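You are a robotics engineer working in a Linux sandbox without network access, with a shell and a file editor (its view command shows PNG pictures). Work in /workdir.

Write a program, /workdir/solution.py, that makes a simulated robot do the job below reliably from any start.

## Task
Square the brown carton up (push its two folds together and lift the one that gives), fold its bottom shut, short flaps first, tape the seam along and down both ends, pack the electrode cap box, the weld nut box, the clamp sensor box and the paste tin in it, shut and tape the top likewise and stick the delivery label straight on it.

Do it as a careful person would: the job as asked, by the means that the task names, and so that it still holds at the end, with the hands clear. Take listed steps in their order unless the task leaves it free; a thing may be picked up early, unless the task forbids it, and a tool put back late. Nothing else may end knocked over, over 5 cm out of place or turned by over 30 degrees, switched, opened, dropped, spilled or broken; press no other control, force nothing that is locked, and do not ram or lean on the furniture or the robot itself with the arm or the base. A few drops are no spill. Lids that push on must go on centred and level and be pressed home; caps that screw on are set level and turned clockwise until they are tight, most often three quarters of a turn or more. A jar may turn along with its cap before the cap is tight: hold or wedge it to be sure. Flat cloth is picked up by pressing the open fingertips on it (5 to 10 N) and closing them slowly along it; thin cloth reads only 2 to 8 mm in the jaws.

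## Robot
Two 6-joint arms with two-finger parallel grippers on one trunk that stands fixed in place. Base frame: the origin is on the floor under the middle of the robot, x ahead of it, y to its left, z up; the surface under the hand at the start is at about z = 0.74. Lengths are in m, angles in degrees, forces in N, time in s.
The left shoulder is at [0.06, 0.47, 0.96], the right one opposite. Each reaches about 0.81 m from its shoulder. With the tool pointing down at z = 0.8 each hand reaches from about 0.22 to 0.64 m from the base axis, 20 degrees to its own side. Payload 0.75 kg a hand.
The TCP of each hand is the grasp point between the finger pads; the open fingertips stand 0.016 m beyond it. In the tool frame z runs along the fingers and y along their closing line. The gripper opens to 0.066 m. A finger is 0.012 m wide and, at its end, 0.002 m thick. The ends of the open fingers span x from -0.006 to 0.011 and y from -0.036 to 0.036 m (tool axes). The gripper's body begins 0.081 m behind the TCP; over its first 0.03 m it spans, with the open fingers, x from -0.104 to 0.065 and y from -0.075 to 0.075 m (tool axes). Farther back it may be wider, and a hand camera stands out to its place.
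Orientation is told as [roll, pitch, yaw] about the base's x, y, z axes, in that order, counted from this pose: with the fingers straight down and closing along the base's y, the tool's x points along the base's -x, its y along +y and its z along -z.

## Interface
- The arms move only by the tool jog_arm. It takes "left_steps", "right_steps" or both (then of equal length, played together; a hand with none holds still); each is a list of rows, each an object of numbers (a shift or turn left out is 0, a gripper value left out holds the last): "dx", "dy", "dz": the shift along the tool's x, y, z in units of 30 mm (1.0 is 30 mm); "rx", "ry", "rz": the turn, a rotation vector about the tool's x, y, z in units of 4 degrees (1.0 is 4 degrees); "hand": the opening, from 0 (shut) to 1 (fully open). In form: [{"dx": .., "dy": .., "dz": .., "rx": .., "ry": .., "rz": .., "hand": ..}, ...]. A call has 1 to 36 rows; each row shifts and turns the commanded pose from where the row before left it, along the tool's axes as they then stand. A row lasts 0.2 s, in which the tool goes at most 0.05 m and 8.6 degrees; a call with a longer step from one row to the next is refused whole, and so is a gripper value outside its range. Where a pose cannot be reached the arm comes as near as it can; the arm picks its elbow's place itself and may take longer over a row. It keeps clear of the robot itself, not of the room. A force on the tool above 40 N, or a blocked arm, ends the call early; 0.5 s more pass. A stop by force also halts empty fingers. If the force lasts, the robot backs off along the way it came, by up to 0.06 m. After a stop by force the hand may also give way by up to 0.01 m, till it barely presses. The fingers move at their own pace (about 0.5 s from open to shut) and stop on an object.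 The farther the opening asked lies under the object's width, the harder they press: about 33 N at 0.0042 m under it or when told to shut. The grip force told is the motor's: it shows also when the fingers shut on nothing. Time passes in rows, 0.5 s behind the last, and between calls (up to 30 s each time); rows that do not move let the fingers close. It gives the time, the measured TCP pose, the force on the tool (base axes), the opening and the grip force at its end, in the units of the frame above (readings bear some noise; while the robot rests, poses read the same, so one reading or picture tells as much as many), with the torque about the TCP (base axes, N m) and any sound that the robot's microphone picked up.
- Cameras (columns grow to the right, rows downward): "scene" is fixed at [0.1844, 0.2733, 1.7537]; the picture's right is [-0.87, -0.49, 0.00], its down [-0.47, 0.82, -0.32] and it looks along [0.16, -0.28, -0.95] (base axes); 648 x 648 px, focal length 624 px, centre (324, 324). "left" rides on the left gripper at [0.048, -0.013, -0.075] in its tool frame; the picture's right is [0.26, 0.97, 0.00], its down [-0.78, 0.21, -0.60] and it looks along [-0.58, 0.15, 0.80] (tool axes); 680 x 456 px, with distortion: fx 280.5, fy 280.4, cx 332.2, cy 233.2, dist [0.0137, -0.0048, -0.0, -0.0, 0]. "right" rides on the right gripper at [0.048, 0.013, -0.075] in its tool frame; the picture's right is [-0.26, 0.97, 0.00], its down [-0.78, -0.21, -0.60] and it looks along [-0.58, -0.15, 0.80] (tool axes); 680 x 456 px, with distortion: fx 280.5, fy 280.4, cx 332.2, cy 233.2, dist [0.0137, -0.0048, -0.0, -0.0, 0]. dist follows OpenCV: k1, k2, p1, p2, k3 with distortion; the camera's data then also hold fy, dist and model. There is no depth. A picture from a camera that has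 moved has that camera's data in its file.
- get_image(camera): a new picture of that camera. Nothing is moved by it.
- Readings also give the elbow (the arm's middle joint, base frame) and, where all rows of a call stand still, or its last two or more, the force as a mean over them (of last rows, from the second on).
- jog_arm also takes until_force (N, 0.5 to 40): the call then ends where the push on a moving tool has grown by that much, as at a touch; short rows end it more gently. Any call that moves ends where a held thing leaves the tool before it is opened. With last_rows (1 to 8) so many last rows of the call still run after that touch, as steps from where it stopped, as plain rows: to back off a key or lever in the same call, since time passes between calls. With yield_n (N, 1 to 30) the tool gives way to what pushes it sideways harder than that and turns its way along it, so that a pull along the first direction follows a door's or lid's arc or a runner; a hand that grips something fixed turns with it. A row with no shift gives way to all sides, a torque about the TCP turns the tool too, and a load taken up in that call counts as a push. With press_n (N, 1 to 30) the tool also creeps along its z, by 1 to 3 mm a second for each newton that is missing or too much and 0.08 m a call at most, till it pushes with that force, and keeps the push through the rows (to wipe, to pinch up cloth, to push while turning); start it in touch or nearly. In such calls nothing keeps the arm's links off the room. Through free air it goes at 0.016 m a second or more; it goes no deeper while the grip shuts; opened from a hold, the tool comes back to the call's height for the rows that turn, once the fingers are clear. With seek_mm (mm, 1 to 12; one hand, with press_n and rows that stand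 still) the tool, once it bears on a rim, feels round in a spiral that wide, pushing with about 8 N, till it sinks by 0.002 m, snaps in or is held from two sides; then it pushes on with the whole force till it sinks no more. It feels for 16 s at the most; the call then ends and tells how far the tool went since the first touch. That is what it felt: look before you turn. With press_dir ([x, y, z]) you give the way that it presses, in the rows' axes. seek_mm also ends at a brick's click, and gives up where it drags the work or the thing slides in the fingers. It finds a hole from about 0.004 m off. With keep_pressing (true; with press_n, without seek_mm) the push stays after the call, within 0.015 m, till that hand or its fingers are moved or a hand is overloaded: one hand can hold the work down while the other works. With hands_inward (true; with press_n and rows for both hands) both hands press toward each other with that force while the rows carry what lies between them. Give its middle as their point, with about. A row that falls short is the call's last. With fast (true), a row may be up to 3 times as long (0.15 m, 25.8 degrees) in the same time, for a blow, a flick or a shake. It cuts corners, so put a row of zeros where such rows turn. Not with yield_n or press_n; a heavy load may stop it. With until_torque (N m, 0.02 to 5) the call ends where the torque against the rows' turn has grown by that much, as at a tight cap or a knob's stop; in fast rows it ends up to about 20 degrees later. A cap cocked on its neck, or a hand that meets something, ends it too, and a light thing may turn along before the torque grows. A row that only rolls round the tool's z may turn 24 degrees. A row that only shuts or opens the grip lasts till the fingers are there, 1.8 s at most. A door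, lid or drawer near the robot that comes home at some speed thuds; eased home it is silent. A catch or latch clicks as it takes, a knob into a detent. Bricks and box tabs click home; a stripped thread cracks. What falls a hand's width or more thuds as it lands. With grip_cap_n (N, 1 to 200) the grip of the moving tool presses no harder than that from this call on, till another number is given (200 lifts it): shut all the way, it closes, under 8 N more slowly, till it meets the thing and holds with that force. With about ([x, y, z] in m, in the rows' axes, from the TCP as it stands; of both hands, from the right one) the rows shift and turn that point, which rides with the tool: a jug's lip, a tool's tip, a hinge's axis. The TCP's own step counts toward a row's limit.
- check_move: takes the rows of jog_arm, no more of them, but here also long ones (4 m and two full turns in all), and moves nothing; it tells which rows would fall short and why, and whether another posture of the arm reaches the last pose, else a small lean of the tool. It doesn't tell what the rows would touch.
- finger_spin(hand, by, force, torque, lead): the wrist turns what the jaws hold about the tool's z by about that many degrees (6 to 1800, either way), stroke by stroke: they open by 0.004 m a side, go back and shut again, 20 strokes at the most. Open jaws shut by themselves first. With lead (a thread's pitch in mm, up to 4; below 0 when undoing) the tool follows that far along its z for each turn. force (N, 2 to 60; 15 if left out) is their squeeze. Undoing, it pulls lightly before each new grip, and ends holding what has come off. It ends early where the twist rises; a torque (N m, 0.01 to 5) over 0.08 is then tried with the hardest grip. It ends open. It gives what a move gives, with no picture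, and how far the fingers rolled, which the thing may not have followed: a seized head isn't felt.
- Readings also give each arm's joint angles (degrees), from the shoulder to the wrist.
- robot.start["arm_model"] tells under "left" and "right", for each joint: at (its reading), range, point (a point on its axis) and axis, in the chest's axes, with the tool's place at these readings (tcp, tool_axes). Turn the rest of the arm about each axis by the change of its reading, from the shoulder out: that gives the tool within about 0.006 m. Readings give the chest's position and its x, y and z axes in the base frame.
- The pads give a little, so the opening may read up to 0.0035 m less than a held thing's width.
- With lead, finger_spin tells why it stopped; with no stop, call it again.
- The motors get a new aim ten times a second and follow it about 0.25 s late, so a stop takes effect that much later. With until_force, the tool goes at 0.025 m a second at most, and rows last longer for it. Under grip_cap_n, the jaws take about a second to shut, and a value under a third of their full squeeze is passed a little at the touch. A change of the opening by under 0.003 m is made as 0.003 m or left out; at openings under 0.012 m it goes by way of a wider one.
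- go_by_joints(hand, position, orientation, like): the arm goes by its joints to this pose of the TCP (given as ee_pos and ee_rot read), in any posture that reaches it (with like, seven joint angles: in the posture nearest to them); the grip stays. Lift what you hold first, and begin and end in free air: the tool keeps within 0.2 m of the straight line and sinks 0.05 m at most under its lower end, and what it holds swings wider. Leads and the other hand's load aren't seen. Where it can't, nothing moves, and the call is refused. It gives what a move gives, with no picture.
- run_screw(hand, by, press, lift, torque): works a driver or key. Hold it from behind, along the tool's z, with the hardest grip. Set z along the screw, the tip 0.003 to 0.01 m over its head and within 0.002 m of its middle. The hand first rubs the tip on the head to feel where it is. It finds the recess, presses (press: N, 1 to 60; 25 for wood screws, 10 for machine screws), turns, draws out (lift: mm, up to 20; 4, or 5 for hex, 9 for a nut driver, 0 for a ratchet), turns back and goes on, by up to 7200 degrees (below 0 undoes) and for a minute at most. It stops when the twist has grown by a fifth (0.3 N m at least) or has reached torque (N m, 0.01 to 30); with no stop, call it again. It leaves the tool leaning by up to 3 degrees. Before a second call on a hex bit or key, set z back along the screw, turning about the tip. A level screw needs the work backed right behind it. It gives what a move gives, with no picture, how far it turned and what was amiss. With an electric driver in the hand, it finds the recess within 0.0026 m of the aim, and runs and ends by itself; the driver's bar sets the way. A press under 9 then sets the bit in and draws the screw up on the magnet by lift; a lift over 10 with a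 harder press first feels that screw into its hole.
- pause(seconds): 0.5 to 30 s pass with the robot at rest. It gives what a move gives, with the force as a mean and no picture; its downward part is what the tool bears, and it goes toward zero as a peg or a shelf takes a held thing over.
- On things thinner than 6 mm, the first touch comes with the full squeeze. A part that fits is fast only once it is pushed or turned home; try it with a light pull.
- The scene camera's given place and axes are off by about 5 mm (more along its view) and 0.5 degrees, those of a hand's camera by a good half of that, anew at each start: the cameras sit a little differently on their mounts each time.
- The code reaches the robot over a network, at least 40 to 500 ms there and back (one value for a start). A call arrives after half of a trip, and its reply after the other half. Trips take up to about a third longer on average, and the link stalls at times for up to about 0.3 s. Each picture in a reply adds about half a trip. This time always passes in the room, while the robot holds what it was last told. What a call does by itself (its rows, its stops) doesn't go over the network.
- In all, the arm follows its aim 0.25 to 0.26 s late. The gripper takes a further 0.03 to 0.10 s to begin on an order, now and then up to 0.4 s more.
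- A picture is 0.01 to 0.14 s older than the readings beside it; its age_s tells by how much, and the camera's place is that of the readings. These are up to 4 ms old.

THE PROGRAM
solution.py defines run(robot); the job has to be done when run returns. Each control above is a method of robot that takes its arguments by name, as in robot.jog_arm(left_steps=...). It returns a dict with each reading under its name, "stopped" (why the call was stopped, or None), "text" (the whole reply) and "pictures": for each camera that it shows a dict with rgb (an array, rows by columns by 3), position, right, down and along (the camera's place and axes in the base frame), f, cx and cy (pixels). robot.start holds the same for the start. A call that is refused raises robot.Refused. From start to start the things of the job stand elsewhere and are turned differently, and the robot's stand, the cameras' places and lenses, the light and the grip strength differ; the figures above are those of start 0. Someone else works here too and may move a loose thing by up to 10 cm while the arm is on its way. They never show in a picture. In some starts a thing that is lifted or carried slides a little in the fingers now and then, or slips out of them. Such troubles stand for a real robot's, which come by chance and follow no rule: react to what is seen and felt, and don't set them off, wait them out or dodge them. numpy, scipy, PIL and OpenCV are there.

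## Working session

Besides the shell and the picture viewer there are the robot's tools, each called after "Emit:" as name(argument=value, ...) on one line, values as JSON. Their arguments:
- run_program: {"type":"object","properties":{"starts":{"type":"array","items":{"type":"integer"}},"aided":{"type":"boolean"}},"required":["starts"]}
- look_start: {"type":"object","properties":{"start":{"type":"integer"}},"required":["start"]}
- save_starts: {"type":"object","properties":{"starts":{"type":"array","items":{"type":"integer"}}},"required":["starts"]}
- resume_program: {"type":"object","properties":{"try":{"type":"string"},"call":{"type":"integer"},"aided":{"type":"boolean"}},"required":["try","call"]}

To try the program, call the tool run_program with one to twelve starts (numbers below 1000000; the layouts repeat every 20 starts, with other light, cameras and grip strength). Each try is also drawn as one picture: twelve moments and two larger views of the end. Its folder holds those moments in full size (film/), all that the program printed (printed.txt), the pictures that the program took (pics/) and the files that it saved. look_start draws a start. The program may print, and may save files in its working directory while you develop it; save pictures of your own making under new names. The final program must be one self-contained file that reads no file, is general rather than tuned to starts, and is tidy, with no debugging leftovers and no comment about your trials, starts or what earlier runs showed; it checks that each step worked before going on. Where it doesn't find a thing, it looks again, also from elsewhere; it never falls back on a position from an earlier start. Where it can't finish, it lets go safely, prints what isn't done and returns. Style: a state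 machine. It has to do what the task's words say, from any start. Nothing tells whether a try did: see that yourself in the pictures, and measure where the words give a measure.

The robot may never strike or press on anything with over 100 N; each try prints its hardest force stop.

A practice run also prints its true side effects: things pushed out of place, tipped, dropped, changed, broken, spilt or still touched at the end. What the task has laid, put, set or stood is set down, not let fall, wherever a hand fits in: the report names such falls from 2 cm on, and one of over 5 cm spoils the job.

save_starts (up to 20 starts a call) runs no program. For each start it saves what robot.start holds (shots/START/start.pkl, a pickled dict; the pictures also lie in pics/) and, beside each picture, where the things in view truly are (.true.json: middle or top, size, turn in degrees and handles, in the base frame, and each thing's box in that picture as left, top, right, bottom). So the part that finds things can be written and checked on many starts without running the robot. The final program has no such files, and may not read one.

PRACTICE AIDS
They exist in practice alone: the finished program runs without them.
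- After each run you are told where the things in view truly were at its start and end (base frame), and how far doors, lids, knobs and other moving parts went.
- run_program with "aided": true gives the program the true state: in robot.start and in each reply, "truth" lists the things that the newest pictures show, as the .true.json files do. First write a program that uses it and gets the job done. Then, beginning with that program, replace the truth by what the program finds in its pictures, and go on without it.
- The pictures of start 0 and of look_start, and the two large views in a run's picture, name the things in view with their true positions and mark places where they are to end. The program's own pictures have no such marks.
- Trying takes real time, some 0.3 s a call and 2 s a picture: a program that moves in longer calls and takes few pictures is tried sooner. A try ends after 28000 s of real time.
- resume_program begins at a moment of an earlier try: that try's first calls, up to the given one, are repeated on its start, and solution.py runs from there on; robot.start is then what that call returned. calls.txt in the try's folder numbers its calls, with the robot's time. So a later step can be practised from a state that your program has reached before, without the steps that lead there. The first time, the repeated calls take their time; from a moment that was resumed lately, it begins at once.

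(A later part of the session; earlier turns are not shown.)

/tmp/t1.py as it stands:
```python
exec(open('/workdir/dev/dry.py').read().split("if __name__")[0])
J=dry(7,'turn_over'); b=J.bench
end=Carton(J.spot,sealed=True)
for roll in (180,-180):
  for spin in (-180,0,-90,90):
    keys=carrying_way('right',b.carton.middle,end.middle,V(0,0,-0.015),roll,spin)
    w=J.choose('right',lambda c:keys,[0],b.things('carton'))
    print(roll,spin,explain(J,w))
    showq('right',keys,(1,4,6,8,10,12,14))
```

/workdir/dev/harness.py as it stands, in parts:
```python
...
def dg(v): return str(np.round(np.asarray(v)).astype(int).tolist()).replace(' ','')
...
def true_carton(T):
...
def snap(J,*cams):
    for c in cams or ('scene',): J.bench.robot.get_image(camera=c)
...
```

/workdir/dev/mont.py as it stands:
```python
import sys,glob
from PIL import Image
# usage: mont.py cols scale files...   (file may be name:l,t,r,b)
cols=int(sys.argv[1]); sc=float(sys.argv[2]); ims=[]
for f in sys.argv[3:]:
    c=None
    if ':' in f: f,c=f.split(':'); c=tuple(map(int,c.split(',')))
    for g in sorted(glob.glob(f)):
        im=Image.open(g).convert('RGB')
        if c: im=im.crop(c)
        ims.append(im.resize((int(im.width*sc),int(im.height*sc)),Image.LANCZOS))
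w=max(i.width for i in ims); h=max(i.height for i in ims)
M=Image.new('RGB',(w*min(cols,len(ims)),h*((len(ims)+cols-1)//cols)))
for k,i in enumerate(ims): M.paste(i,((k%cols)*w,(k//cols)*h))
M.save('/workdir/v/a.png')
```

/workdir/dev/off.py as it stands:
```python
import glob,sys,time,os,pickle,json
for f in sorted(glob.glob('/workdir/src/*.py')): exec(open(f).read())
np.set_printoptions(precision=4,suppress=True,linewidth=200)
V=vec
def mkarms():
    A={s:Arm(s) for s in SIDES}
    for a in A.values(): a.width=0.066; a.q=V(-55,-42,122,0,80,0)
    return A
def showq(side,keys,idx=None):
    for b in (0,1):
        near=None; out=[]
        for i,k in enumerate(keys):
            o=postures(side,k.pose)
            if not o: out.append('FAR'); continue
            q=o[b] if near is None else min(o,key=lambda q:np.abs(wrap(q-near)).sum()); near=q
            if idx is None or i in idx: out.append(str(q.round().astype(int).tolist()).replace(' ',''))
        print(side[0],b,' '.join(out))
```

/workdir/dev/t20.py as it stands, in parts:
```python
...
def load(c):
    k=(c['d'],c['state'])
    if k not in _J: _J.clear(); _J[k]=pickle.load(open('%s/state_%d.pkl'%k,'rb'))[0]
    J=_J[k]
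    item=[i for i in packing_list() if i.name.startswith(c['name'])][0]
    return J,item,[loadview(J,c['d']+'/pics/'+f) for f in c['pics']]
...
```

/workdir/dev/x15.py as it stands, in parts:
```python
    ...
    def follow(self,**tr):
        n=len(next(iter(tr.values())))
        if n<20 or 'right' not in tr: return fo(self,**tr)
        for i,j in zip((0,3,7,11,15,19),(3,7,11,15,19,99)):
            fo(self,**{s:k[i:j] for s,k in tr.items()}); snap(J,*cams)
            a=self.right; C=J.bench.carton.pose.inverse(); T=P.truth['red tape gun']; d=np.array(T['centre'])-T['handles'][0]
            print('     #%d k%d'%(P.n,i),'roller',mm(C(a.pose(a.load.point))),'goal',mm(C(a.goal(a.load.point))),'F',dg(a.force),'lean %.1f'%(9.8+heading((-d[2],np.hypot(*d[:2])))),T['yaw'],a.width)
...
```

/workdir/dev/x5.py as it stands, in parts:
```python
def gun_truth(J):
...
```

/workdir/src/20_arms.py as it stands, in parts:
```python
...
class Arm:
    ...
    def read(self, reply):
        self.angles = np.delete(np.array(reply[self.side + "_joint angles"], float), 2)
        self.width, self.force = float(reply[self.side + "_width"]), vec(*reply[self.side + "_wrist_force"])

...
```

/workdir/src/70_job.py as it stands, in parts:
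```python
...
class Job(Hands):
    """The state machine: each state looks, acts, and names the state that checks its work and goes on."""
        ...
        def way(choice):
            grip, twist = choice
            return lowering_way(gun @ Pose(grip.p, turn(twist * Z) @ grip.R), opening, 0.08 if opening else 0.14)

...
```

```bash
cd /workdir; p=runs/113_start31/pics; python dev/mont.py 3 0.72 $p/263_left.png $p/336_left.png $p/409_left.png $p/239_scene.png $p/241_scene.png $p/243_scene.png 2>&1 | tail -1; ls $p | grep left.png | tr '\n' ' '; sed -n '/== tape/,/== return_gun/p' runs/113_start29/log.txt | head -48 | cut -c1-130;  sed -n '/== tape/,/== return_gun/p' runs/113_start39/log.txt | head -24 | cut -c1-130
```

```text
000_left.png 027_left.png 030_left.png 032_left.png 035_left.png 038_left.png 040_left.png 043_left.png 050_left.png 071_left.png 084_left.png 105_left.png 110_left.png 137_left.png 144_left.png 155_left.png 160_left.png 185_left.png 225_left.png 258_left.png 263_left.png 267_left.png 299_left.png 332_left.png 337_left.png 341_left.png 373_left.png 405_left.png 410_left.png 414_left.png 446_left.png 478_left.png 483_left.png 487_left.png 519_left.png 551_left.png 556_left.png 560_left.png 592_left.png 624_left.png 629_left.png #203 t405 cpu25 pic85 == tape
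   #203 enter r 0.9 (-50,60,0)
   #207 t411 carton ok (359,-200,14.0) sp88 [95,88,91,90] | (364,-201,13.2) z876 sp87.7 b[90,90,90,90] t[-2,0,4,0]
   #207 t411 grip ok [-2,-1,0] [0.8 3.2 0.3]
   #207 enter r 0.9 (-50,60,0)
   NOTE #209 t421 heard: rip, rip
   NOTE #210 t424 heard: rip
    #211 f (364,-201,13.2) z876 sp87.7 b[90,90,90,90] t[-2,0,4,0] [-2,2,24] [-7,2,-5]
   NOTE #212 t432 heard: rip, rip, rip
    #213 f (364,-201,13.2) z876 sp87.7 b[90,90,90,90] t[-2,0,4,0] [0,1,24] [-2,-8,4]
    #215 s (364,-201,13.2) z876 sp87.8 b[90,90,90,90] t[-2,0,4,0] [1,-1,-7] [-1,-6,5]
   #215 enter l 1.0 (0.066,-30,74)
    #218 f (364,-201,13.2) z876 sp87.8 b[90,90,90,90] t[-2,0,4,0] [7,-5,17] [0,-4,4]
   NOTE #219 t448 heard: rip, rip, rip
    #220 f (364,-201,13.2) z876 sp87.8 b[90,90,90,90] t[-2,0,4,0] [4,-3,18] [1,23,-8]
    #222 f (366,-202,14.3) z876 sp87.8 b[90,90,90,90] t[-1,0,4,0] [2,-2,18] [0,21,-10]
   NOTE #223 t460 heard: snap
    #224 f (366,-202,14.3) z876 sp87.8 b[90,90,90,90] t[-1,0,4,0] [2,0,18] [1,16,-1]
    #226 s (365,-202,14.2) z876 sp87.8 b[90,90,90,90] t[-1,0,4,0] [0,-1,-7] [2,15,-2]
#226 t462 cpu26 pic96 == return_gun
#275 t544 cpu29 pic117 == tape
   #275 enter r 0.8 (-50,60,0)
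   #279 t549 carton ok (362,-204,14.7) sp88 [97,89,90,90] | (367,-205,14.3) z876 sp87.9 b[90,90,90,90] t[-1,0,2,0]
   #279 t549 grip ok [-4,-1,0] [0.2 5.4 1.1]
   #279 enter r 0.8 (-50,60,0)
   NOTE #281 t559 heard: rip, rip
    #283 f (367,-205,14.3) z876 sp87.9 b[90,90,90,90] t[-1,0,2,0] [-1,3,26] [-6,3,-4]
   NOTE #284 t570 heard: rip, rip, rip, rip
    #285 f (367,-205,14.3) z876 sp87.9 b[90,90,90,90] t[-1,0,2,0] [-2,3,25] [-3,-8,4]
    #287 s (367,-205,14.3) z876 sp87.9 b[90,90,90,90] t[-1,0,2,0] [5,-10,-2] [-1,-7,3]
   #287 enter l 1.0 (0.066,-30,74)
    #290 f (367,-205,14.3) z876 sp87.9 b[90,90,90,90] t[-1,0,2,0] [1,2,18] [0,-4,3]
   NOTE #291 t586 heard: rip, rip, rip, rip
    #292 f (368,-205,14.2) z876 sp87.9 b[90,90,90,90] t[-2,0,2,0] [0,2,18] [0,22,-7]
    #294 f (368,-205,14.6) z876 sp87.9 b[90,90,90,90] t[-2,0,2,0] [-2,1,17] [0,22,-9]
   NOTE #295 t598 heard: snap
    #296 f (368,-205,14.1) z876 sp87.9 b[90,90,90,90] t[-2,0,2,0] [-2,3,18] [2,14,-4]
    #298 s (367,-206,14.2) z876 sp87.9 b[90,90,90,90] t[-2,0,2,0] [1,0,-6] [1,15,-1]
#298 t601 cpu30 pic128 == return_gun
#546 t1107 cpu46 pic206 == tape
   #546 enter r 0.7 (-50,60,0)
   #550 t1112 carton ok (383,-200,15.5) sp93 [94,86,95,90] | (387,-201,15.8) z792 sp87.9 b[90,90,90,90] t[90,90,90,90]
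   #550 t1112 grip ok [-3,-1,0] [0.  2.1 0.6]
   #550 enter r 0.8 (-50,60,0)
   NOTE #552 t1122 heard: rip, snap, rip, snap, rip, rip
    #554 f (387,-201,15.6) z792 sp87.9 b[90,90,90,90] t[90,90,90,90] [1,-3,22] [-2,0,-13]
   NOTE #555 t1132 heard: rip, rip, rip, rip
    #556 f (387,-201,15.6) z792 sp87.9 b[90,90,90,90] t[90,90,90,90] [1,-3,23] [-2,-8,5]
#235 t513 cpu29 pic90 == tape
   #235 enter r 0.9 (-50,60,0)
   #239 t518 carton ok (371,-188,16.9) sp87 [90,84,83,90] | (375,-192,16.1) z876 sp87.7 b[90,90,90,90] t[-2,0,2,0]
   #239 t518 grip ok [-5,-1,-1] [ 0.4  4.8 -0.1]
   #239 enter r 0.9 (-50,60,0)
   NOTE #241 t529 heard: rip, rip, rip
   NOTE #242 t533 heard: rip
    #243 f (375,-192,16.1) z876 sp87.8 b[90,90,90,90] t[-2,0,2,0] [-2,3,24] [-6,3,-3]
   NOTE #244 t541 heard: rip, rip, rip, rip
    #245 f (375,-192,16.1) z876 sp87.8 b[90,90,90,90] t[-2,0,2,0] [-2,3,23] [-2,-6,3]
    #247 s (375,-192,16.1) z876 sp87.8 b[90,90,90,90] t[-2,0,2,0] [-1,0,-7] [-1,-6,4]
   #247 enter l 1.0 (0.066,-30,74)
    #250 f (375,-192,16.6) z876 sp87.8 b[90,90,90,90] t[-2,0,2,0] [6,-4,16] [-1,-3,4]
   NOTE #251 t559 heard: rip, rip, rip
    #252 f (376,-192,17.0) z876 sp87.8 b[90,90,90,90] t[-1,0,2,0] [3,-3,16] [1,22,-8]
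    #254 f (398,-198,27.1) z877 sp87.8 b[90,90,90,90] t[-1,0,2,0] [2,-4,16] [0,21,-10]
   NOTE #255 t572 heard: snap
    #256 f (399,-198,26.9) z877 sp87.8 b[90,90,90,90] t[-1,0,2,0] [1,-2,16] [2,14,-1]
    #258 s (398,-198,27.2) z876 sp87.8 b[90,90,90,90] t[-1,0,2,0] [0,-1,-7] [2,12,-3]
#258 t575 cpu30 pic101 == return_gun
#352 t778 cpu36 pic139 == tape
   #352 enter r 0.9 (-50,60,0)
   #356 t784 carton ok (385,-191,14.6) sp88 [103,91,88,90] | (388,-193,14.0) z876 sp87.9 b[90,90,90,90] t[-2,0,2,0]
   #356 t784 grip ok [-5,-1,-1] [-0.1  3.3  0.1]
```

```bash
cd /workdir; p=runs/113_start31/pics; python dev/mont.py 3 0.72 $p/263_left.png $p/337_left.png $p/410_left.png $p/239_scene.png $p/241_scene.png $p/243_scene.png
```

```text
(no output)
```

View /workdir/v/a.png

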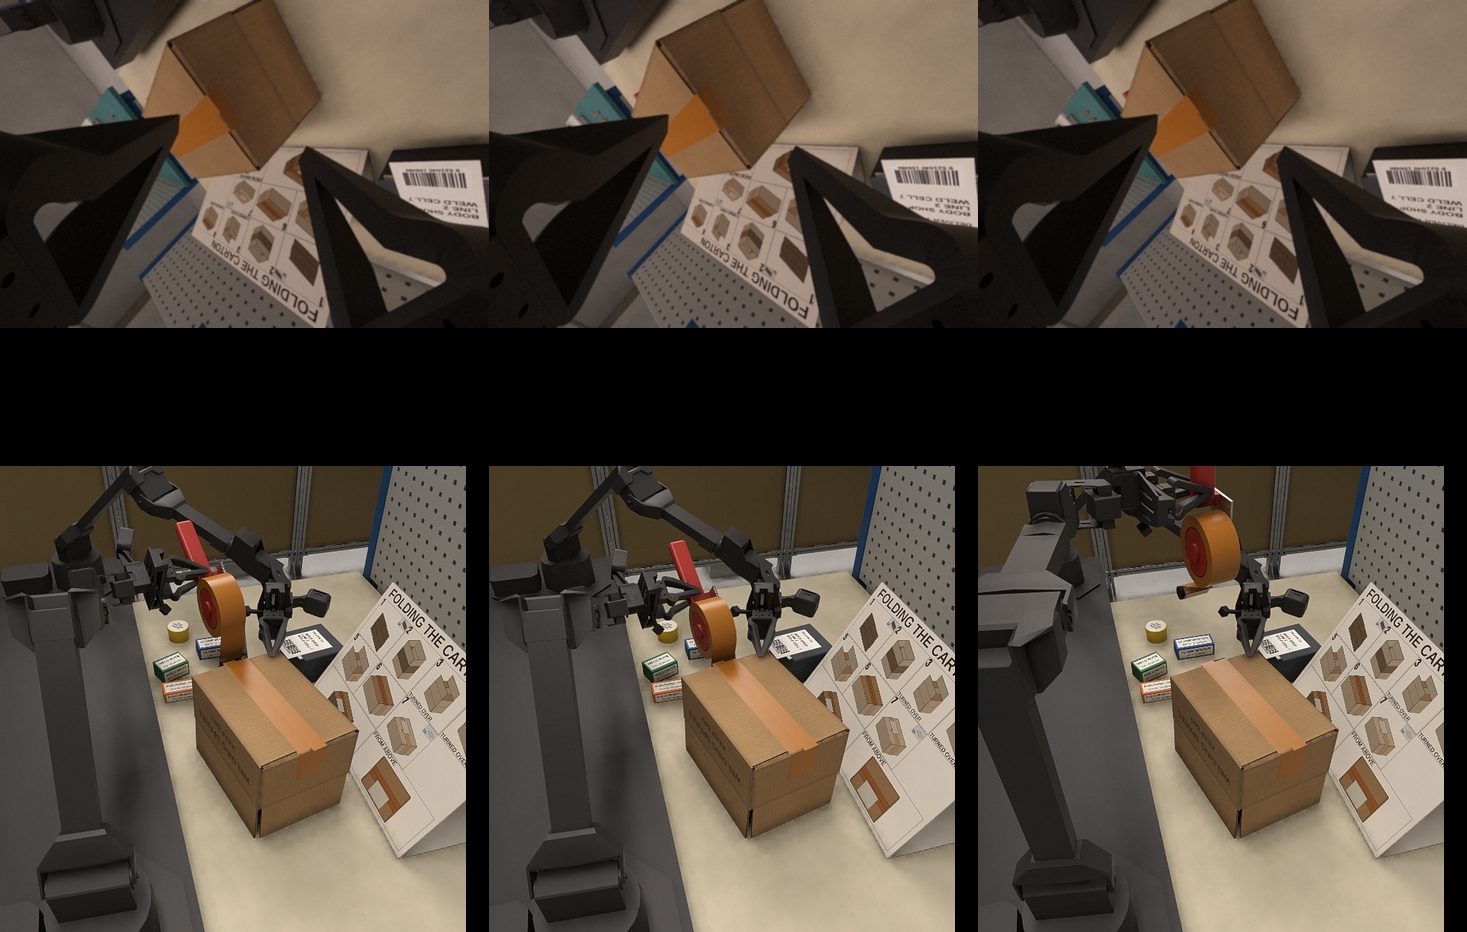

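```bash
cd /workdir; ls dev; for f in dev/x*.py; do echo "--- $f"; cat $f | head -40; done; cat dev/b.sh; python - <<'E'
import pickle,sys
exec(open('/workdir/dev/t1.py').read().split("if __name__")[0])
d=pickle.load(open('/workdir/runs/113_start31/grip_204.pkl','rb'))
print(d[3]['red tape gun']); print(list(d[3]))
E
```

```text
b.sh
cal1.py
cal2.py
col.py
core.py
crop.py
design.py
det1.py
det2.py
det3.py
det4.py
det5.py
det6.py
det7.py
dr.sh
dry.py
drylabel.py
e1.py
e10.py
e11.py
e12.py
e13.py
e14.py
e15.py
e16.py
e17.py
e18.py
e19.py
e2.py
e20.py
e21.py
e22.py
e23.py
e24.py
e25.py
e26.py
e27.py
e28.py
e29.py
e2b.py
e3.py
e4.py
e5.py
e6.py
e7.py
e8.py
e9.py
ed.py
edges.pkl
fit.py
fit2.py
fit3.py
fric.py
g1.py
g2.py
harness.py
hooks.py
itemcases.pkl
lay.py
lay0.pkl
lay1.pkl
lay10.pkl
lay11.pkl
lay12.pkl
lay13.pkl
lay14.pkl
lay15.pkl
lay16.pkl
lay17.pkl
lay18.pkl
lay19.pkl
lay2.pkl
lay2.py
lay3.pkl
lay4.pkl
lay5.pkl
lay6.pkl
lay7.pkl
lay8.pkl
lay9.pkl
laydraw.py
laydraw2.py
lg.sh
lib.py
mk.sh
mk2.sh
mont.py
off.py
ov.py
pt.py
pv.py
sfm.py
sp.py
spot.py
spot2.py
spot3.py
spot4.py
stiff.py
t1.py
t10.py
t11.py
t12.py
t13.py
t14.py
t15.py
t16.py
t2.py
t20.py
t21.py
t22.py
t23.py
t24.py
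t3.py
t9.py
top.py
two.sh
vis.py
x1.py
x10.py
x11.py
x12.py
x13.py
x14.py
x15.py
x16.py
x2.py
x3.py
x4.py
x5.py
x6.py
x7.py
x8.py
x9.py
--- dev/x1.py
def exp(self):
    arms,b,P=self.arms,self.bench,self.robot
    snap(self); 
    def und():
        t=P.truth['brown carton left wall']; return level((t['pivot'][0]-0.007,t['pivot'][1]-0.002,TABLE),wrap(heading(t['axis']),180))@Pose((0,0.17*cosd(t['now'])-0.12,0))
    def trial(wl,hl,wr,hr,F):
        U=und()
        def key(side,angle,force,gap=0,height=0,down=2,pace=0.008):
            upper=vec(-0.02,-LENGTH/2-WIDTH*cosd(angle),0.004+WIDTH*sind(angle)); lower=vec(-0.02,LENGTH/2,0.004)
            push=SIDES[side]*(force if side=='right' else min(force,14))*unit(lower-upper)
            if side=='left':
                edge=vec(0.0025,-wl/2-0.002,0.016); h=(wl+0.004)*0.5 if hl is None else hl
                return Key(U@tool_at(lower+(0,gap,h-0.004+height),from_euler((-30,0,0)),edge),wl,U.R@(push-Z*down*(hl is None)),pace)
            if wr is None:
                return Key(U@tool_at(upper-(0,0.005+gap,0.011-height),from_euler((10-0.15*angle,0,0)),vec(0.0025,0,0.016)),0,U.R@push,pace)
            edge=vec(0.0025,wr/2+0.002,0.016); h=(wr+0.004)*0.5 if hr is None else hr
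            return Key(U@tool_at(upper+(0,-gap,h-0.01+height),from_euler((30,0,0)),edge),wr,U.R@(push-Z*down*(hr is None)*(angle<3)),pace)
        def go(*a): arms.follow(**{s:[key(s,*k) for k in a] for s in SIDES})
        def rd():
            snap(self); l,r=arms.left,arms.right
            return 'eL%s eR%s F%d/%d sp%s'%(mm(l.pose.p-l.goal.p),mm(r.pose.p-r.goal.p),P.last['left_wrist_force'][1],P.last['right_wrist_force'][1],P.truth['brown carton left wall']['now'])
        go((2,0,0.012,0.012,0),(2,0,0.01,0,3)); o=[]
        go((2,0,0,0,3,0.004),(2,14),(2,14))
        for f in (17,20,23,26,29,32):
            go((F,f),(F,f)); snap(self); sp=P.truth['brown carton left wall']['now']; o.append('%d/%d:%.1f'%(P.last['left_wrist_force'][1],P.last['right_wrist_force'][1],sp))
            if sp>3: break
        o.append(rd())
        go((F,4),(2,4),(2,0),(2,0,0.012,0.005,0)); snap(self)
        print('#%d'%P.n,wl,hl,wr,hr,F,*o,'rest',P.truth['brown carton left wall']['now'],pl(place_of(und())))
    for a in TRIALS:
        try: trial(*a)
        except Failed as e: print(a,e); self.shift('left',vec(0,0.02,0.02)); self.shift('right',vec(0,-0.02,0.02)); snap(self)
Job.exp=exp
TRIALS=[(0,None,None,None,4),(0.004,None,None,None,4),(0.008,None,None,None,4),(0.004,None,0.016,None,4),(0.004,None,0.012,None,4),(0,None,0.016,None,4),(0,None,None,None,8),(0,0.004,None,None,4)]
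--- dev/x10.py
def _stand(self):
    self.look_at_carton(); return 'label'
Job.stand=_stand
Job.label_place=lambda self: level((*self.bench.carton.wall('back').p[:2], self.bench.carton.wall('back').p[2]+CARD/2), self.bench.carton.place[2]-90)
--- dev/x11.py
_sq=Job.square
def _square(self):
    fo=Hands.follow; n=[0]; P=self.robot
    def follow(s,*ways):
        n[0]+=1
        undo=trace(s,P,1,('scene',)) if n[0] in (2,3,4) else lambda:0
        try: fo(s,*ways)
        finally: undo()
        if n[0]==5: snap(s); print(true_carton(P.truth)); raise SystemExit
    Hands.follow=follow
    try: return _sq(self)
    finally: Hands.follow=fo
Job.square=_square
--- dev/x12.py
def exp(self):
    arms,bench=self.arms,self.bench; P=self.robot
    left,right=self.approach_carton(self.opening_ways)
    self.follow(left,right)
    l2,r2=self.feel_table(left),self.feel_table(right)
    dz={'left':(l2.stages[0][0].pose.p-left.stages[0][0].pose.p)[2],'right':(r2.stages[0][0].pose.p-right.stages[0][0].pose.p)[2]}
    tip=vec(0.0025,0,0.016)
    for roll,depth in ((30,0.003),(30,0.001),(30,-0.001),(30,0.005),(40,0.002),(0,0.01)):
        self.arms.follow(left=[l2.stages[0][0]],right=[r2.stages[0][0]])
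        c=bench.carton; u=c.underside()@Pose(0.003*Y)
        def rk(angle,force,gap=0,height=0):
            upper=vec(-0.01,-LENGTH/2-WIDTH*cosd(angle),CARD+WIDTH*sind(angle)); lower=vec(-0.01,LENGTH/2,CARD)
            point=upper-(0,0.004+gap-0.01*sind(roll-10),depth-dz['right']-height)
            return Key(u@tool_at(point,from_euler((roll,0,0)),tip),0,u.R@(force*unit(lower-upper)),0.004)
        def lk(f):
            k=l2.stages[0][-1]; return Key(k.pose,0,u.R@vec(0,-min(f,14),-3),0.004)
        arms.follow(left=l2.stages[0][:3],right=[rk(2.5,0,0.017,0.008),rk(2.5,0,0.012),rk(2.5,0)])
        arms.follow(left=[lk(6),lk(6)],right=[rk(2.5,6),rk(6,6)])
        for f in (6,8,11,14,17,20):
            arms.follow(left=[lk(f)],right=[rk(6,f)]); snap(self)
            print('roll',roll,f,*['%s e%s F%s'%(s[0],mm(arms[s].pose.p-arms[s].goal.p),dg(arms[s].force)) for s in SIDES],true_carton(P.truth))
            if P.truth['brown carton left wall']['now']>4: break
        arms.follow(left=[lk(8),lk(0)],right=[rk(2.5,6),rk(2.5,0,0.017)])
        snap(self); print('  back',true_carton(P.truth))
Job.exp=exp
--- dev/x13.py
_fo=Arms.follow
def _follow(self,**tr):
    P=self.robot; who=[sys._getframe(i).f_code.co_name for i in (1,2)]
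    if 'feel_table' in who or 'square' in who and len(tr)==2:
        n=len(next(iter(tr.values())))
        for i in range(n):
            try: _fo(self,**{s:k[i:i+1] for s,k in tr.items()})
            finally:
                big=len(tr)==2 and any(k[i].push.any() for k in tr.values())
                if big: P.get_image(camera='right')
                if big or len(tr)==1 or i==n-1: print('  #%d'%P.n,*['%s y%d z%.1f e%s F%s'%(s[0],self[s].pose(FINGERTIP)[1]*1000,(self[s].pose(FINGERTIP)[2]-TABLE)*1000,mm(self[s].pose.p-self[s].goal.p),dg(self[s].force)) for s in tr],true_carton(P.truth)[:40] if big else '')
            if big and P.truth['brown carton left wall']['now']>20: raise SystemExit
    else: _fo(self,**tr)
Arms.follow=_follow
--- dev/x14.py
_g=Arms.grip
def _grip(self,side,opening,force=200):
    t=self.robot.t; _g(self,side,opening,force)
    if side=='right' and self.right.load is not NOTHING:
        print('     grip cap',force,'dt %.1f'%(self.robot.t-t),'F',self.robot.last['right_grasp_force'],'w',self.right.width)
        if force<200: J_[0].bench.find_grip(J_[0].bench.pictures('right'),GUN_GRIP)
Arms.grip=_grip
J_=[]
_h=hook
def hook(J,P):
    J_.append(J); J.spots={False:vec(0.375,-0.195,13),True:vec(0.39,-0.195,19)}
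    for it in J.bench.items: it.failed_grips=[]
    _h(J,P)
exec(open('/workdir/dev/x2.py').read())
--- dev/x15.py
exec(open('/workdir/dev/x14.py').read())
def trace(J,P,every=1,cams=('scene',)):
    fo=Arms.follow
    def follow(self,**tr):
        n=len(next(iter(tr.values())))
        if n<20 or 'right' not in tr: return fo(self,**tr)
        for i,j in zip((0,3,7,11,15,19),(3,7,11,15,19,99)):
            fo(self,**{s:k[i:j] for s,k in tr.items()}); snap(J,*cams)
            a=self.right; C=J.bench.carton.pose.inverse(); T=P.truth['red tape gun']; d=np.array(T['centre'])-T['handles'][0]
            print('     #%d k%d'%(P.n,i),'roller',mm(C(a.pose(a.load.point))),'goal',mm(C(a.goal(a.load.point))),'F',dg(a.force),'lean %.1f'%(9.8+heading((-d[2],np.hypot(*d[:2])))),T['yaw'],a.width)
    Arms.follow=follow
    return lambda: setattr(Arms,'follow',fo)
TRACE['tape']=(1,('scene',))
Job.taping=lambda self,carton,grip,things: self.choose("right", lambda choice: taping_way(carton, grip, *choice), [(-43,60,t) for t in (0,10,-10)], things, good=0.55, holding=held_gun(grip))
--- dev/x16.py
exec(open('/workdir/dev/x14.py').read())
def tape(self):
    arms,bench=self.arms,self.bench; P=self.robot
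    way=self.taping(bench.carton, arms.right.load.grip, bench.things("carton")); self.enter(way)
    views = bench.pictures("left", "right"); bench.find_carton(views); self.see_grip(views)
    carton=bench.carton; a=arms.right; C=carton.pose.inverse()
    end, top = HALF_LENGTH + ROLLER_RADIUS, HALF_HEIGHT + ROLLER_RADIUS; low=HALF_HEIGHT-0.05
    for x,lean,push,tip in LANES:
        def go(y,z,p=0,pace=0.005,show=0):
            arms.follow(right=[Key((gun_over(carton,y,z,lean,tip)+x*carton.pose.R[:,0])@a.load.grip,None,carton.pose.R@vec(0,p,0),pace)])
            if show:
                snap(self); T=P.truth['red tape gun']; d=np.array(T['centre'])-T['handles'][0]
                print('lane',(x,lean,push,tip),dict(arms.sounds),'roller',mm(C(a.pose(a.load.point))),'F',dg(a.force),'lean %.1f'%(9.8+heading((-d[2],np.hypot(*d[:2])))),T['yaw'],T['tilt'],a.width)
        try:
            go(-end-0.03,low+0.01,0,0.01); self.see_grip(bench.pictures('right')); arms.sounds.clear(); go(-end,low); go(-end,low,push); go(-end,HALF_HEIGHT-0.002,push,show=1)
            go(-end-0.03,HALF_HEIGHT); go(-end-0.1,HALF_HEIGHT+0.06,0,0.012); print('     ',dict(arms.sounds))
        except Failed as e: print(x,lean,e)
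    raise SystemExit
Job.tape=tape
LANES=[(0.008,-50,7,2.5),(0.008,-43,7,2.5),(0,-50,4,0),(0,-43,7,0),(0,-58,7,-4),(0,-58,3,0),(0.008,-58,7,8),(0,-58,7,0),(0.008,-50,7,0),(0.008,-43,7,6),(0.008,-36,5,3),(0.02,-58,7,0),(-0.012,-58,7,0),(0,-50,7,0)]
--- dev/x2.py
def _tr(name):
    f=getattr(Hands,name)
    def g(self,*w):
        f(self,*w)
        if sys._getframe(1).f_code.co_name in ('square','carry','fold_short','fold_long','roll','tape','lay_label','hold_shut'):
            snap(self); print('    #%d %s'%(self.robot.n,name[0]),true_carton(self.robot.truth),dg(self.arms.left.force),dg(self.arms.right.force))
    setattr(Hands,name,g)
_tr('follow'); _tr('shift')
--- dev/x3.py
def exp(self):
    arms,b,P=self.arms,self.bench,self.robot
    left,right=self.approach_carton(self.opening_ways); K=left.stages[0]
    def rd(t): l=arms.left; print(t,mm(l.pose(FINGERTIP)),'e',mm(l.pose.p-l.goal.p),'F',dg(l.force),dg(l.q))
    def go(k,t):
        try: arms.follow(left=[k])
        except Failed: pass
        rd(t)
    for down,dz in ((0,0),(3,0),(5,0),(8,0)):
        go(K[1],'up')
        go(Key(K[2].pose,0,-down*Z,0.004),'down%d'%down)
        for i in (1,2,3): go(Key(K[2].pose.toward(K[3].pose,i/3),0,-down*Z,0.004),' slide')
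    go(K[1],'up')
    try: arms.follow(left=K[2:4])
    except Failed: pass
    rd('whole')
Job.exp=exp
--- dev/x4.py
def exp(self):
    arms,P=self.arms,self.robot
    def err(s): 
        o=[]
        for d in (1,-1):
            self.shift(s,0.03*Z*d); o.append(mm(arms[s].reading.p-arms[s].sent.p)+dg(rotvec(arms[s].sent.R.T@arms[s].reading.R)))
        return o
    self.shift('left',vec(0,0.03,0.05))
    arms.travel('right',arms.right.reach(Pose((0.3,-0.4,0.82),DOWN)),self.bench.things(),0)
    print('before',err('left'),err('left'),err('right'))
    for both in (0,1):
        s=arms.left.sent; r0=arms.left.reading; g=arms.right.goal
        k={'left_steps':[{}]*30} if both else {}
        r=P.jog_arm(right_steps=[{'dz':0.2}]*30,**k); print(r['stopped']); arms.note(r)
        print('left moved',mm(arms.left.reading.p-r0.p),'reading-sent',mm(r0.p-s.p))
        arms.right.take_measured(); arms.follow(right=[Key(g)])
        print('kept sent',err('left'),err('left'),'right',err('right'))
        arms.anchor('left'); arms.anchor('right'); print('anchored',err('left'),err('right'))
Job.exp=exp
--- dev/x5.py
def gun_truth(J):
    P=J.robot; g=P.truth.get('red tape gun'); 
    if not g: return ''
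    h=np.array(g['handles'][0]); c=np.array(g['centre']); T=J.arms.right.pose
    w=-np.cross(c-h,T.R[:,1]); G=Pose(h,axes_zx(w,c-h)@turn(-10.5*Z)); d=GUN_GRIP.inverse()@G.inverse()@T
    s='grip%s%s w%.1f'%(mm(d.p),dg(rotvec(d.R)),J.arms.right.width*1000)
    t=P.truth
    if 'brown carton' in t and 'brown carton back wall' in t and 'brown carton left wall' in t:
        w=[np.array(t[n]['centre']) for n in ('brown carton','brown carton back wall','brown carton left wall')]; c=(w[0]+w[1])/2
        B=level(c,heading(w[2]-c)-90); C=J.bench.carton.pose.inverse(); a=J.arms.right
        s+=' roller%s est%s goal%s'%(mm(B.inverse()(G(ROLLER))),mm(C(a.pose(a.load.point))),mm(C(a.goal(a.load.point))))
    return s
_jog=Arms.jog
def jog(self,**k):
    _jog(self,**k); J=JJ[0]; snap(J); print('   #%d'%J.robot.n,gun_truth(J),'F',dg(self.right.force),true_carton(J.robot.truth) if VERB else '')
Arms.jog=jog; JJ=[]; VERB=1
_run=Job.run
def jrun(self,s): JJ.append(self); _run(self,s)
Job.run=jrun
_play=Arms.play
def play(self,paths):
    n=len(next(iter(paths.values())))
    for i in range(0,n,CHUNK): _play(self,{s:p[i:i+CHUNK] for s,p in paths.items()})
Arms.play=play; CHUNK=6
--- dev/x6.py
def exp(self):
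    arms,bench,P=self.arms,self.bench,self.robot
    def gt():
        snap(self); g=P.truth['red tape gun']; return np.array(g['handles'][0]),g['yaw'],g.get('tilt',0)
    self.watch('right',bench.gun(0.05,0,0),vec(0,0,0.3))
    for flip,x,z,pitch in TRIALS:
        h,yaw,_=gt(); bench.gun=gun_resting((*h[:2],yaw))
        g=Pose((x,0,z),turn(pitch*Y)@turn(flip*Z)@DOWN)
        w=self.choose('right',lambda _:lowering_way(bench.gun@g,0.046),[0],bench.things('gun'))
        if w.merit<0: print(flip,x,z,pitch,'no',w.merit); continue
        self.enter(w); self.follow(w)
        arms.grip('right',0); w0=arms.right.width; e=arms.right.pose.p-arms.right.goal.p
        arms.right.load=held_gun(g); self.shift('right',0.15*Z); h,_,t=gt(); w1=arms.right.width; P.pause(seconds=5); h,_,t2=gt()
        print(flip,x,z,pitch,'w %.1f %.1f'%(w0*1000,w1*1000),mm(e),'tilt',t,t2,'handle',mm(h-arms.right.pose.p))
        self.shift('right',-0.145*Z); arms.right.load=NOTHING; arms.grip('right',0.046); self.shift('right',0.08*Z)
Job.exp=exp
--- dev/x7.py
exec(open('/workdir/dev/x5.py').read().split('_jog=')[0])
def exp(self):
    arms,bench,P=self.arms,self.bench,self.robot
    if not arms.right.load.thing: self.fetch_gun()
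    carton=bench.carton; grip=GUN_GRIP
    def key(x,y, z, lean, push=(0, 0), pace=0.008):
        gun = Pose(R=axes_zx(-X, vec(0, -sind(lean), -cosd(lean))))
        return Key(carton.pose @ Pose((x, y, z)) @ gun @ Pose(-ROLLER) @ grip, None, carton.pose.R @ vec(0, *push), pace)
    def st(n): snap(self); print('  ',n,gun_truth(self),'F',dg(arms.right.force),true_carton(P.truth))
    for x,lean,f in TRIALS:
        e=-0.136
        ks=[[key(x,e-0.03,0.01,lean),key(x,e,0,lean,pace=0.006),key(x,e,0,lean,(f,0)),key(x,e,0,lean,(f,0))],[key(x,e,0.035,lean,(f,2),0.005)],[key(x,e-0.02,0.04,lean),key(x,e-0.08,0.14,lean/2,pace=0.015)]]
        w=self.choose('right',lambda _:ks,[0],bench.things('carton')); print(x,lean,f,'merit',w.merit)
        if w.merit<-0.5: continue
        w.merit=0; self.enter(w)
        for n in ('touch','up','off'): self.follow(w); st(n)
    self.return_gun(); self.watch('right',carton.pose(0,-0.124,0),vec(0,-0.2,0.1)); snap(self,'right')
Job.exp=exp
--- dev/x8.py
exec(open('/workdir/dev/x5.py').read().split('_jog=')[0])
_roll=Job.roll
def roll(self,way):
    try: return _roll(self,way)
    finally: snap(self); print('   #%d'%self.robot.n,gun_truth(self),'F',dg(self.arms.right.force),true_carton(self.robot.truth))
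Job.roll=roll
--- dev/x9.py
def probe(J, lean, yaw, lh, ralong, rroll, ryaw, lalong=-0.02):
    arms,b=J.arms,J.bench; P=J.robot
    def way(side):
        U=b.carton.underside()
        def key(angle,force,gap=0.,h=0.,down=0,pace=0.008):
            upper=vec(ralong,-LENGTH/2-WIDTH*cosd(angle),CARD+WIDTH*sind(angle)); lower=vec(lalong,LENGTH/2,CARD)
            if side=='left':
                pt=vec(lalong,LENGTH/2+0.006+gap,lh+h); R=from_euler((-lean,0,yaw)); tip=vec(0.011 if yaw else 0.0025,0.002,0.016); force=min(force,14)
            else:
                pt=upper-(0,0.005+gap if rroll<20 else gap-0.002,(0.01 if rroll<20 else 0.007)-h); R=from_euler((rroll,0,ryaw)); tip=vec(0.0025 if not ryaw else 0.011,0,0.016); down=0
                pt=pt+(0,0.004,0)
            return Key(U@tool_at(pt,R,tip),0,U.R@(SIDES[side]*force*unit(lower-upper)-down*Z),pace)
        g=0 if side=='left' else 0.016
        s=FLAT
        return [[key(s,0,g,0.07),key(s,0,g,0.01,pace=0.012),key(s,0,g,-FEELING,pace=0.003)],
                [key(s,0,g,0.008),key(s,0,g,0,3,pace=0.004),key(s,0,0,0,3,pace=0.004),key(s,8,down=3),key(7,8,down=3)]]+[[key(7,f,down=3)] for f in (12,16,20,25,30)]+[[key(s,6),key(s,0,0.01),key(s,0,0.015,0.07)]]
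    l,r=J.approach_carton(lambda:[J.choose(s,lambda c:way(s),[0],b.things('carton')) for s in SIDES])
    J.follow(l,r); f=[J.felt_height(s) for s in SIDES]; z0=arms.left.pose.p[2]
    l,r=(w.moved(Pose(J.felt_height(w.side)*Z)) for w in (l,r))
    out=[]
    while len(l.stages)>1:
        J.follow(l,r); snap(J); sp=P.truth['brown carton left wall']['now']
        out.append('%d/%d:%s z%.1f'%(arms.left.force[1],-arms.right.force[1],sp,1000*(arms.left.pose.p[2]-z0)))
        if sp>4.5: break
    snap(J,'left','right')
    l.stages=l.stages[-1:]; r.stages=r.stages[-1:]; J.follow(l,r); snap(J)
    print('PROBE',(lean,yaw,lh,ralong,rroll,ryaw),'felt',mm(f),*out,'after',true_carton(P.truth))
def exp(J):
    for a in PROBES: probe(J,*a)
Job.exp=exp
#!/bin/bash
# b.sh "RESUME" "UNTIL" RECOVER ["python line"] [extra.py] : development build
cd /workdir; { cat src/*.py dev/harness.py; [ -n "$5" ] && cat dev/$5; echo "RESUME=${1:-None}"; echo "UNTIL='$2'.split()"; echo "RECOVER=${3:-0}"; echo "$4"; } > solution.py; python3 -m py_compile solution.py
{'name': 'red tape gun', 'centre': [0.423, -0.503, 0.947], 'size': [0.307, 0.125, 0.058], 'yaw': 104.0, 'tilt': 90, 'foot_top_z': [0.8, 1.093], 'handles': [[0.437, -0.562, 1.02]]}
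['brown carton', 'electrode cap box', 'brown carton inside', 'weld nut box', 'clamp sensor box', 'paste tin', 'delivery label', 'leaflet', 'brown carton back top flap', 'brown carton front top flap', 'brown carton left top flap', 'brown carton back wall', 'brown carton left wall', 'brown carton right top flap', 'brown carton right wall', 'brown carton back bottom flap', 'brown carton left bottom flap', 'brown carton front bottom flap', 'label feeder', 'brown carton right bottom flap', 'red tape gun']
```

```bash
cd /workdir; cat > dev/x17.py <<'E'
exec(open('/workdir/dev/x5.py').read().split('_jog=')[0])
_roll=Job.roll; NR=[0]
def roll(self,way):
    NR[0]+=1
    if NR[0]%5 in (3,4):
        keys=way.stages[0]
        for i,k in enumerate(keys[:-1]):
            self.arms.follow(right=[k]); snap(self)
            print('   #%d k%d'%(self.robot.n,i),gun_truth(self),'F',dg(self.arms.right.force),true_carton(self.robot.truth)[:16])
        way.stages[0]=keys[-1:]
    try: return _roll(self,way)
    finally: snap(self); print('   #%d END'%self.robot.n,gun_truth(self),'F',dg(self.arms.right.force),true_carton(self.robot.truth)[:16])
Job.roll=roll
E
dev/b.sh "('113_start31',200)" "return_gun" 0 "" x17.py
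```

```text
(no output)
```

Emit:
resume_program(try="113_start31", call=200, aided=true)

```text
start 31: the program ran to its end; ended at 493 s after 52 calls; force stops 0; side effects: spares gun is still touched; picture: runs/114_start31/film.png
truly, at the start (base frame, m): brown carton middle [0.351, -0.153, 0.742], turned -99.0 degrees; electrode cap box middle [0.249, 0.062, 0.754], turned -1.0 degrees; brown carton inside top [0.307, -0.146, 0.828], turned -99.0 degrees; weld nut box middle [0.237, 0.143, 0.759], turned 21.0 degrees; clamp sensor box middle [0.391, 0.113, 0.757], turned 60.0 degrees; paste tin middle [0.281, 0.288, 0.758], turned -52.0 degrees; delivery label middle [0.539, 0.081, 0.815], turned -82.0 degrees; leaflet middle [0.606, -0.225, 0.873], turned -89.0 degrees; brown carton back top flap middle [0.416, -0.336, 0.752], turned to 0.0 degrees (shut 90.0, open 0.0); brown carton front top flap middle [0.444, -0.169, 0.742], turned to 0.0 degrees (shut 90.0, open 0.0); label feeder middle [0.565, 0.084, 0.777], turned -82.0 degrees; brown carton left top flap middle [0.446, -0.134, 0.749], turned to 0.0 degrees (shut 90.0, open 0.0); brown carton back wall middle [0.323, -0.321, 0.752], turned to 178.0 degrees (shut 90.0, open 0.0); brown carton left wall middle [0.357, -0.119, 0.749], turned to 2.0 degrees (shut 90.0, open 0.0); brown carton right top flap middle [0.406, -0.37, 0.745], turned to -0.0 degrees (shut 90.0, open 0.0); brown carton right wall middle [0.317, -0.356, 0.745], turned to 2.0 degrees (shut 90.0, open 0.0)
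truly, at the end (base frame, m): brown carton middle [0.277, -0.223, 0.876], turned -76.0 degrees; electrode cap box middle [0.249, 0.062, 0.754], turned -1.0 degrees; brown carton inside top [0.361, -0.202, 0.921], turned -76.0 degrees; weld nut box middle [0.237, 0.143, 0.759], turned 21.0 degrees; clamp sensor box middle [0.36, 0.2, 0.757], turned 0.0 degrees; paste tin middle [0.281, 0.288, 0.758], turned -52.0 degrees; delivery label middle [0.539, 0.081, 0.815], turned -82.0 degrees; red tape gun middle [0.328, -0.068, 1.178], turned 103.0 degrees; brown carton left bottom flap middle [0.341, -0.129, 0.923], turned to 89.8 degrees (shut 90.0, open 0.0); brown carton left wall middle [0.332, -0.087, 0.876], turned to 87.8 degrees (shut 90.0, open 0.0); brown carton back bottom flap middle [0.405, -0.197, 0.927], turned to 90.1 degrees (shut 90.0, open 0.0); brown carton back wall middle [0.447, -0.186, 0.876], turned to 92.2 degrees (shut 90.0, open 0.0); brown carton front bottom flap middle [0.319, -0.212, 0.927], turned to 90.1 degrees (shut 90.0, open 0.0); brown carton right bottom flap middle [0.383, -0.281, 0.923], turned to 89.8 degrees (shut 90.0, open 0.0); brown carton right wall middle [0.392, -0.323, 0.876], turned to 87.8 degrees (shut 90.0, open 0.0); brown carton front top flap middle [0.277, -0.223, 0.783], turned to -0.7 degrees (shut 90.0, open 0.0)
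truly, parts that move: brown carton back top flap turns from 90 (shut) to 0 (open) degrees: 0 at the start, 0 to 2.3 on the way, 2.3 at the end; brown carton front top flap turns from 90 (shut) to 0 (open) degrees: 0 at the start, -1.7 to 1.5 on the way, -0.7 at the end; brown carton left top flap turns from 90 (shut) to 0 (open) degrees: 0 at the start, 0 to 0 on the way, 0 at the end; brown carton back wall turns from 90 (shut) to 0 (open) degrees: 178 at the start, 45.9 to 178 on the way, 92.2 at the end; brown carton left wall turns from 90 (shut) to 0 (open) degrees: 2 at the start, 2 to 134.1 on the way, 87.8 at the end; brown carton right top flap turns from 90 (shut) to 0 (open) degrees: -0 at the start, -0 to -0 on the way, -0 at the end; brown carton right wall turns from 90 (shut) to 0 (open) degrees: 2 at the start, 2 to 134.1 on the way, 87.8 at the end; brown carton back bottom flap turns from 90 (shut) to 0 (open) degrees: 0 at the start, 0 to 90.3 on the way, 90.1 at the end
```

```bash
cd /workdir; cut -c1-150 runs/114_start31/log.txt
```

```text
#200 t0 cpu0 pic0 == tape
   #200 enter r 0.9 (-50,60,0)
   #204 t421 carton ok (359,-205,12.8) sp90 [95,90,95,90] | (359,-203,13.0) z876 sp87.8 b[90,90,90,90]
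   #204 t421 grip ok [-6,-2,2] [-0.6  3.4 -0.1]
   #204 enter r 0.9 (-50,60,0)
   NOTE #206 t432 heard: rip, rip, rip
   NOTE #207 t435 heard: rip
   #208 END grip[-1,0,2][0,4,4] w22.3 roller[-1,-150,39] est[-3,-137,46] goal[0,-138,50] F [-6,3,-2] (359,-203,12.6) 
   NOTE #209 t443 heard: rip, rip, rip, rip
   #210 END grip[-2,1,2][0,4,-1] w22.0 roller[-2,6,66] est[-3,7,61] goal[0,0,65] F [-1,-6,4] (359,-203,12.6) 
   #211 enter l 1.0 (0.066,-30,74)
   NOTE #214 t458 heard: rip, rip, rip
   #215 k0 grip[-2,2,3][0,4,-2] w22.3 roller[-8,124,63] est[-7,123,57] goal[0,116,64] F [-1,-6,2] (359,-203,12.6) 
   #217 k1 grip[-2,2,2][0,4,-2] w22.3 roller[-1,133,74] est[-3,131,69] goal[0,129,72] F [-2,-10,-6] (359,-203,12.8) 
   #219 k2 grip[-3,2,2][0,4,-3] w22.3 roller[-2,144,67] est[-1,140,64] goal[0,138,67] F [0,-11,-5] (359,-203,12.8) 
   #221 k3 grip[-3,2,2][0,4,-3] w22.3 roller[-2,151,55] est[-4,147,54] goal[0,143,58] F [0,-13,-4] (359,-203,12.8) 
   #223 k4 grip[-3,1,1][0,4,-3] w22.3 roller[-1,152,31] est[-2,148,32] goal[0,146,37] F [0,-16,-2] (359,-203,12.8) 
   #225 END grip[-3,3,2][0,3,-4] w22.6 roller[2,136,28] est[3,130,31] goal[0,136,36] F [1,21,-8] (360,-203,13.3) 
   #227 k0 grip[-4,1,2][0,3,-5] w22.6 roller[1,137,24] est[2,128,30] goal[0,130,36] F [1,19,-9] (361,-203,13.6) 
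   #229 k1 grip[-4,2,1][0,4,-5] w22.6 roller[2,137,13] est[1,129,19] goal[0,130,23] F [0,1,1] (361,-203,13.6) 
   #231 k2 grip[-3,2,1][0,3,-4] w22.6 roller[0,145,15] est[-1,137,20] goal[0,135,24] F [-1,-14,-2] (361,-203,13.6) 
   NOTE #232 t473 heard: rip
   #233 k3 grip[-4,2,2][0,4,-5] w22.9 roller[1,136,9] est[2,126,16] goal[0,130,23] F [0,20,-10] (362,-204,13.8) 
   #235 k4 grip[-4,2,1][0,3,-6] w22.9 roller[1,138,8] est[2,125,17] goal[0,130,23] F [1,9,-9] (362,-204,13.8) 
   #237 k5 grip[-4,2,1][0,4,-6] w22.9 roller[3,137,-2] est[2,125,6] goal[0,130,10] F [1,1,0] (362,-204,13.8) 
   #239 k6 grip[-3,3,1][0,4,-6] w22.9 roller[-1,149,-2] est[-1,136,7] goal[0,135,10] F [-1,-14,-2] (362,-204,13.8) 
   #241 k7 grip[-4,3,2][0,4,-7] w23.2 roller[5,137,-6] est[3,122,4] goal[0,130,10] F [0,20,-9] (362,-204,13.8) 
   #243 k8 grip[-4,2,2][0,4,-7] w23.2 roller[1,138,-6] est[2,123,6] goal[0,130,10] F [1,12,-10] (362,-204,13.8) 
   #245 k9 grip[-4,2,1][0,4,-7] w23.2 roller[1,138,-17] est[1,123,-5] goal[0,130,-3] F [0,-3,0] (362,-204,13.8) 
   #247 k10 grip[-4,2,1][0,4,-7] w23.2 roller[-1,151,-17] est[-1,136,-6] goal[0,135,-3] F [-2,-13,-1] (362,-204,13.8) 
   #249 END grip[-3,2,1][0,3,-7] w23.2 roller[4,138,-21] est[4,121,-10] goal[0,130,-2] F [1,20,-9] (363,-205,14.2) 
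   NOTE #250 t490 heard: snap
   #251 END grip[-3,1,2][0,3,-3] w22.3 roller[0,197,164] est[0,190,159] goal[0,190,164] F [2,13,-4] (363,-205,14.2) 
#252 t492 cpu1 pic24 == return_gun
end #252 t492 cpu1
```

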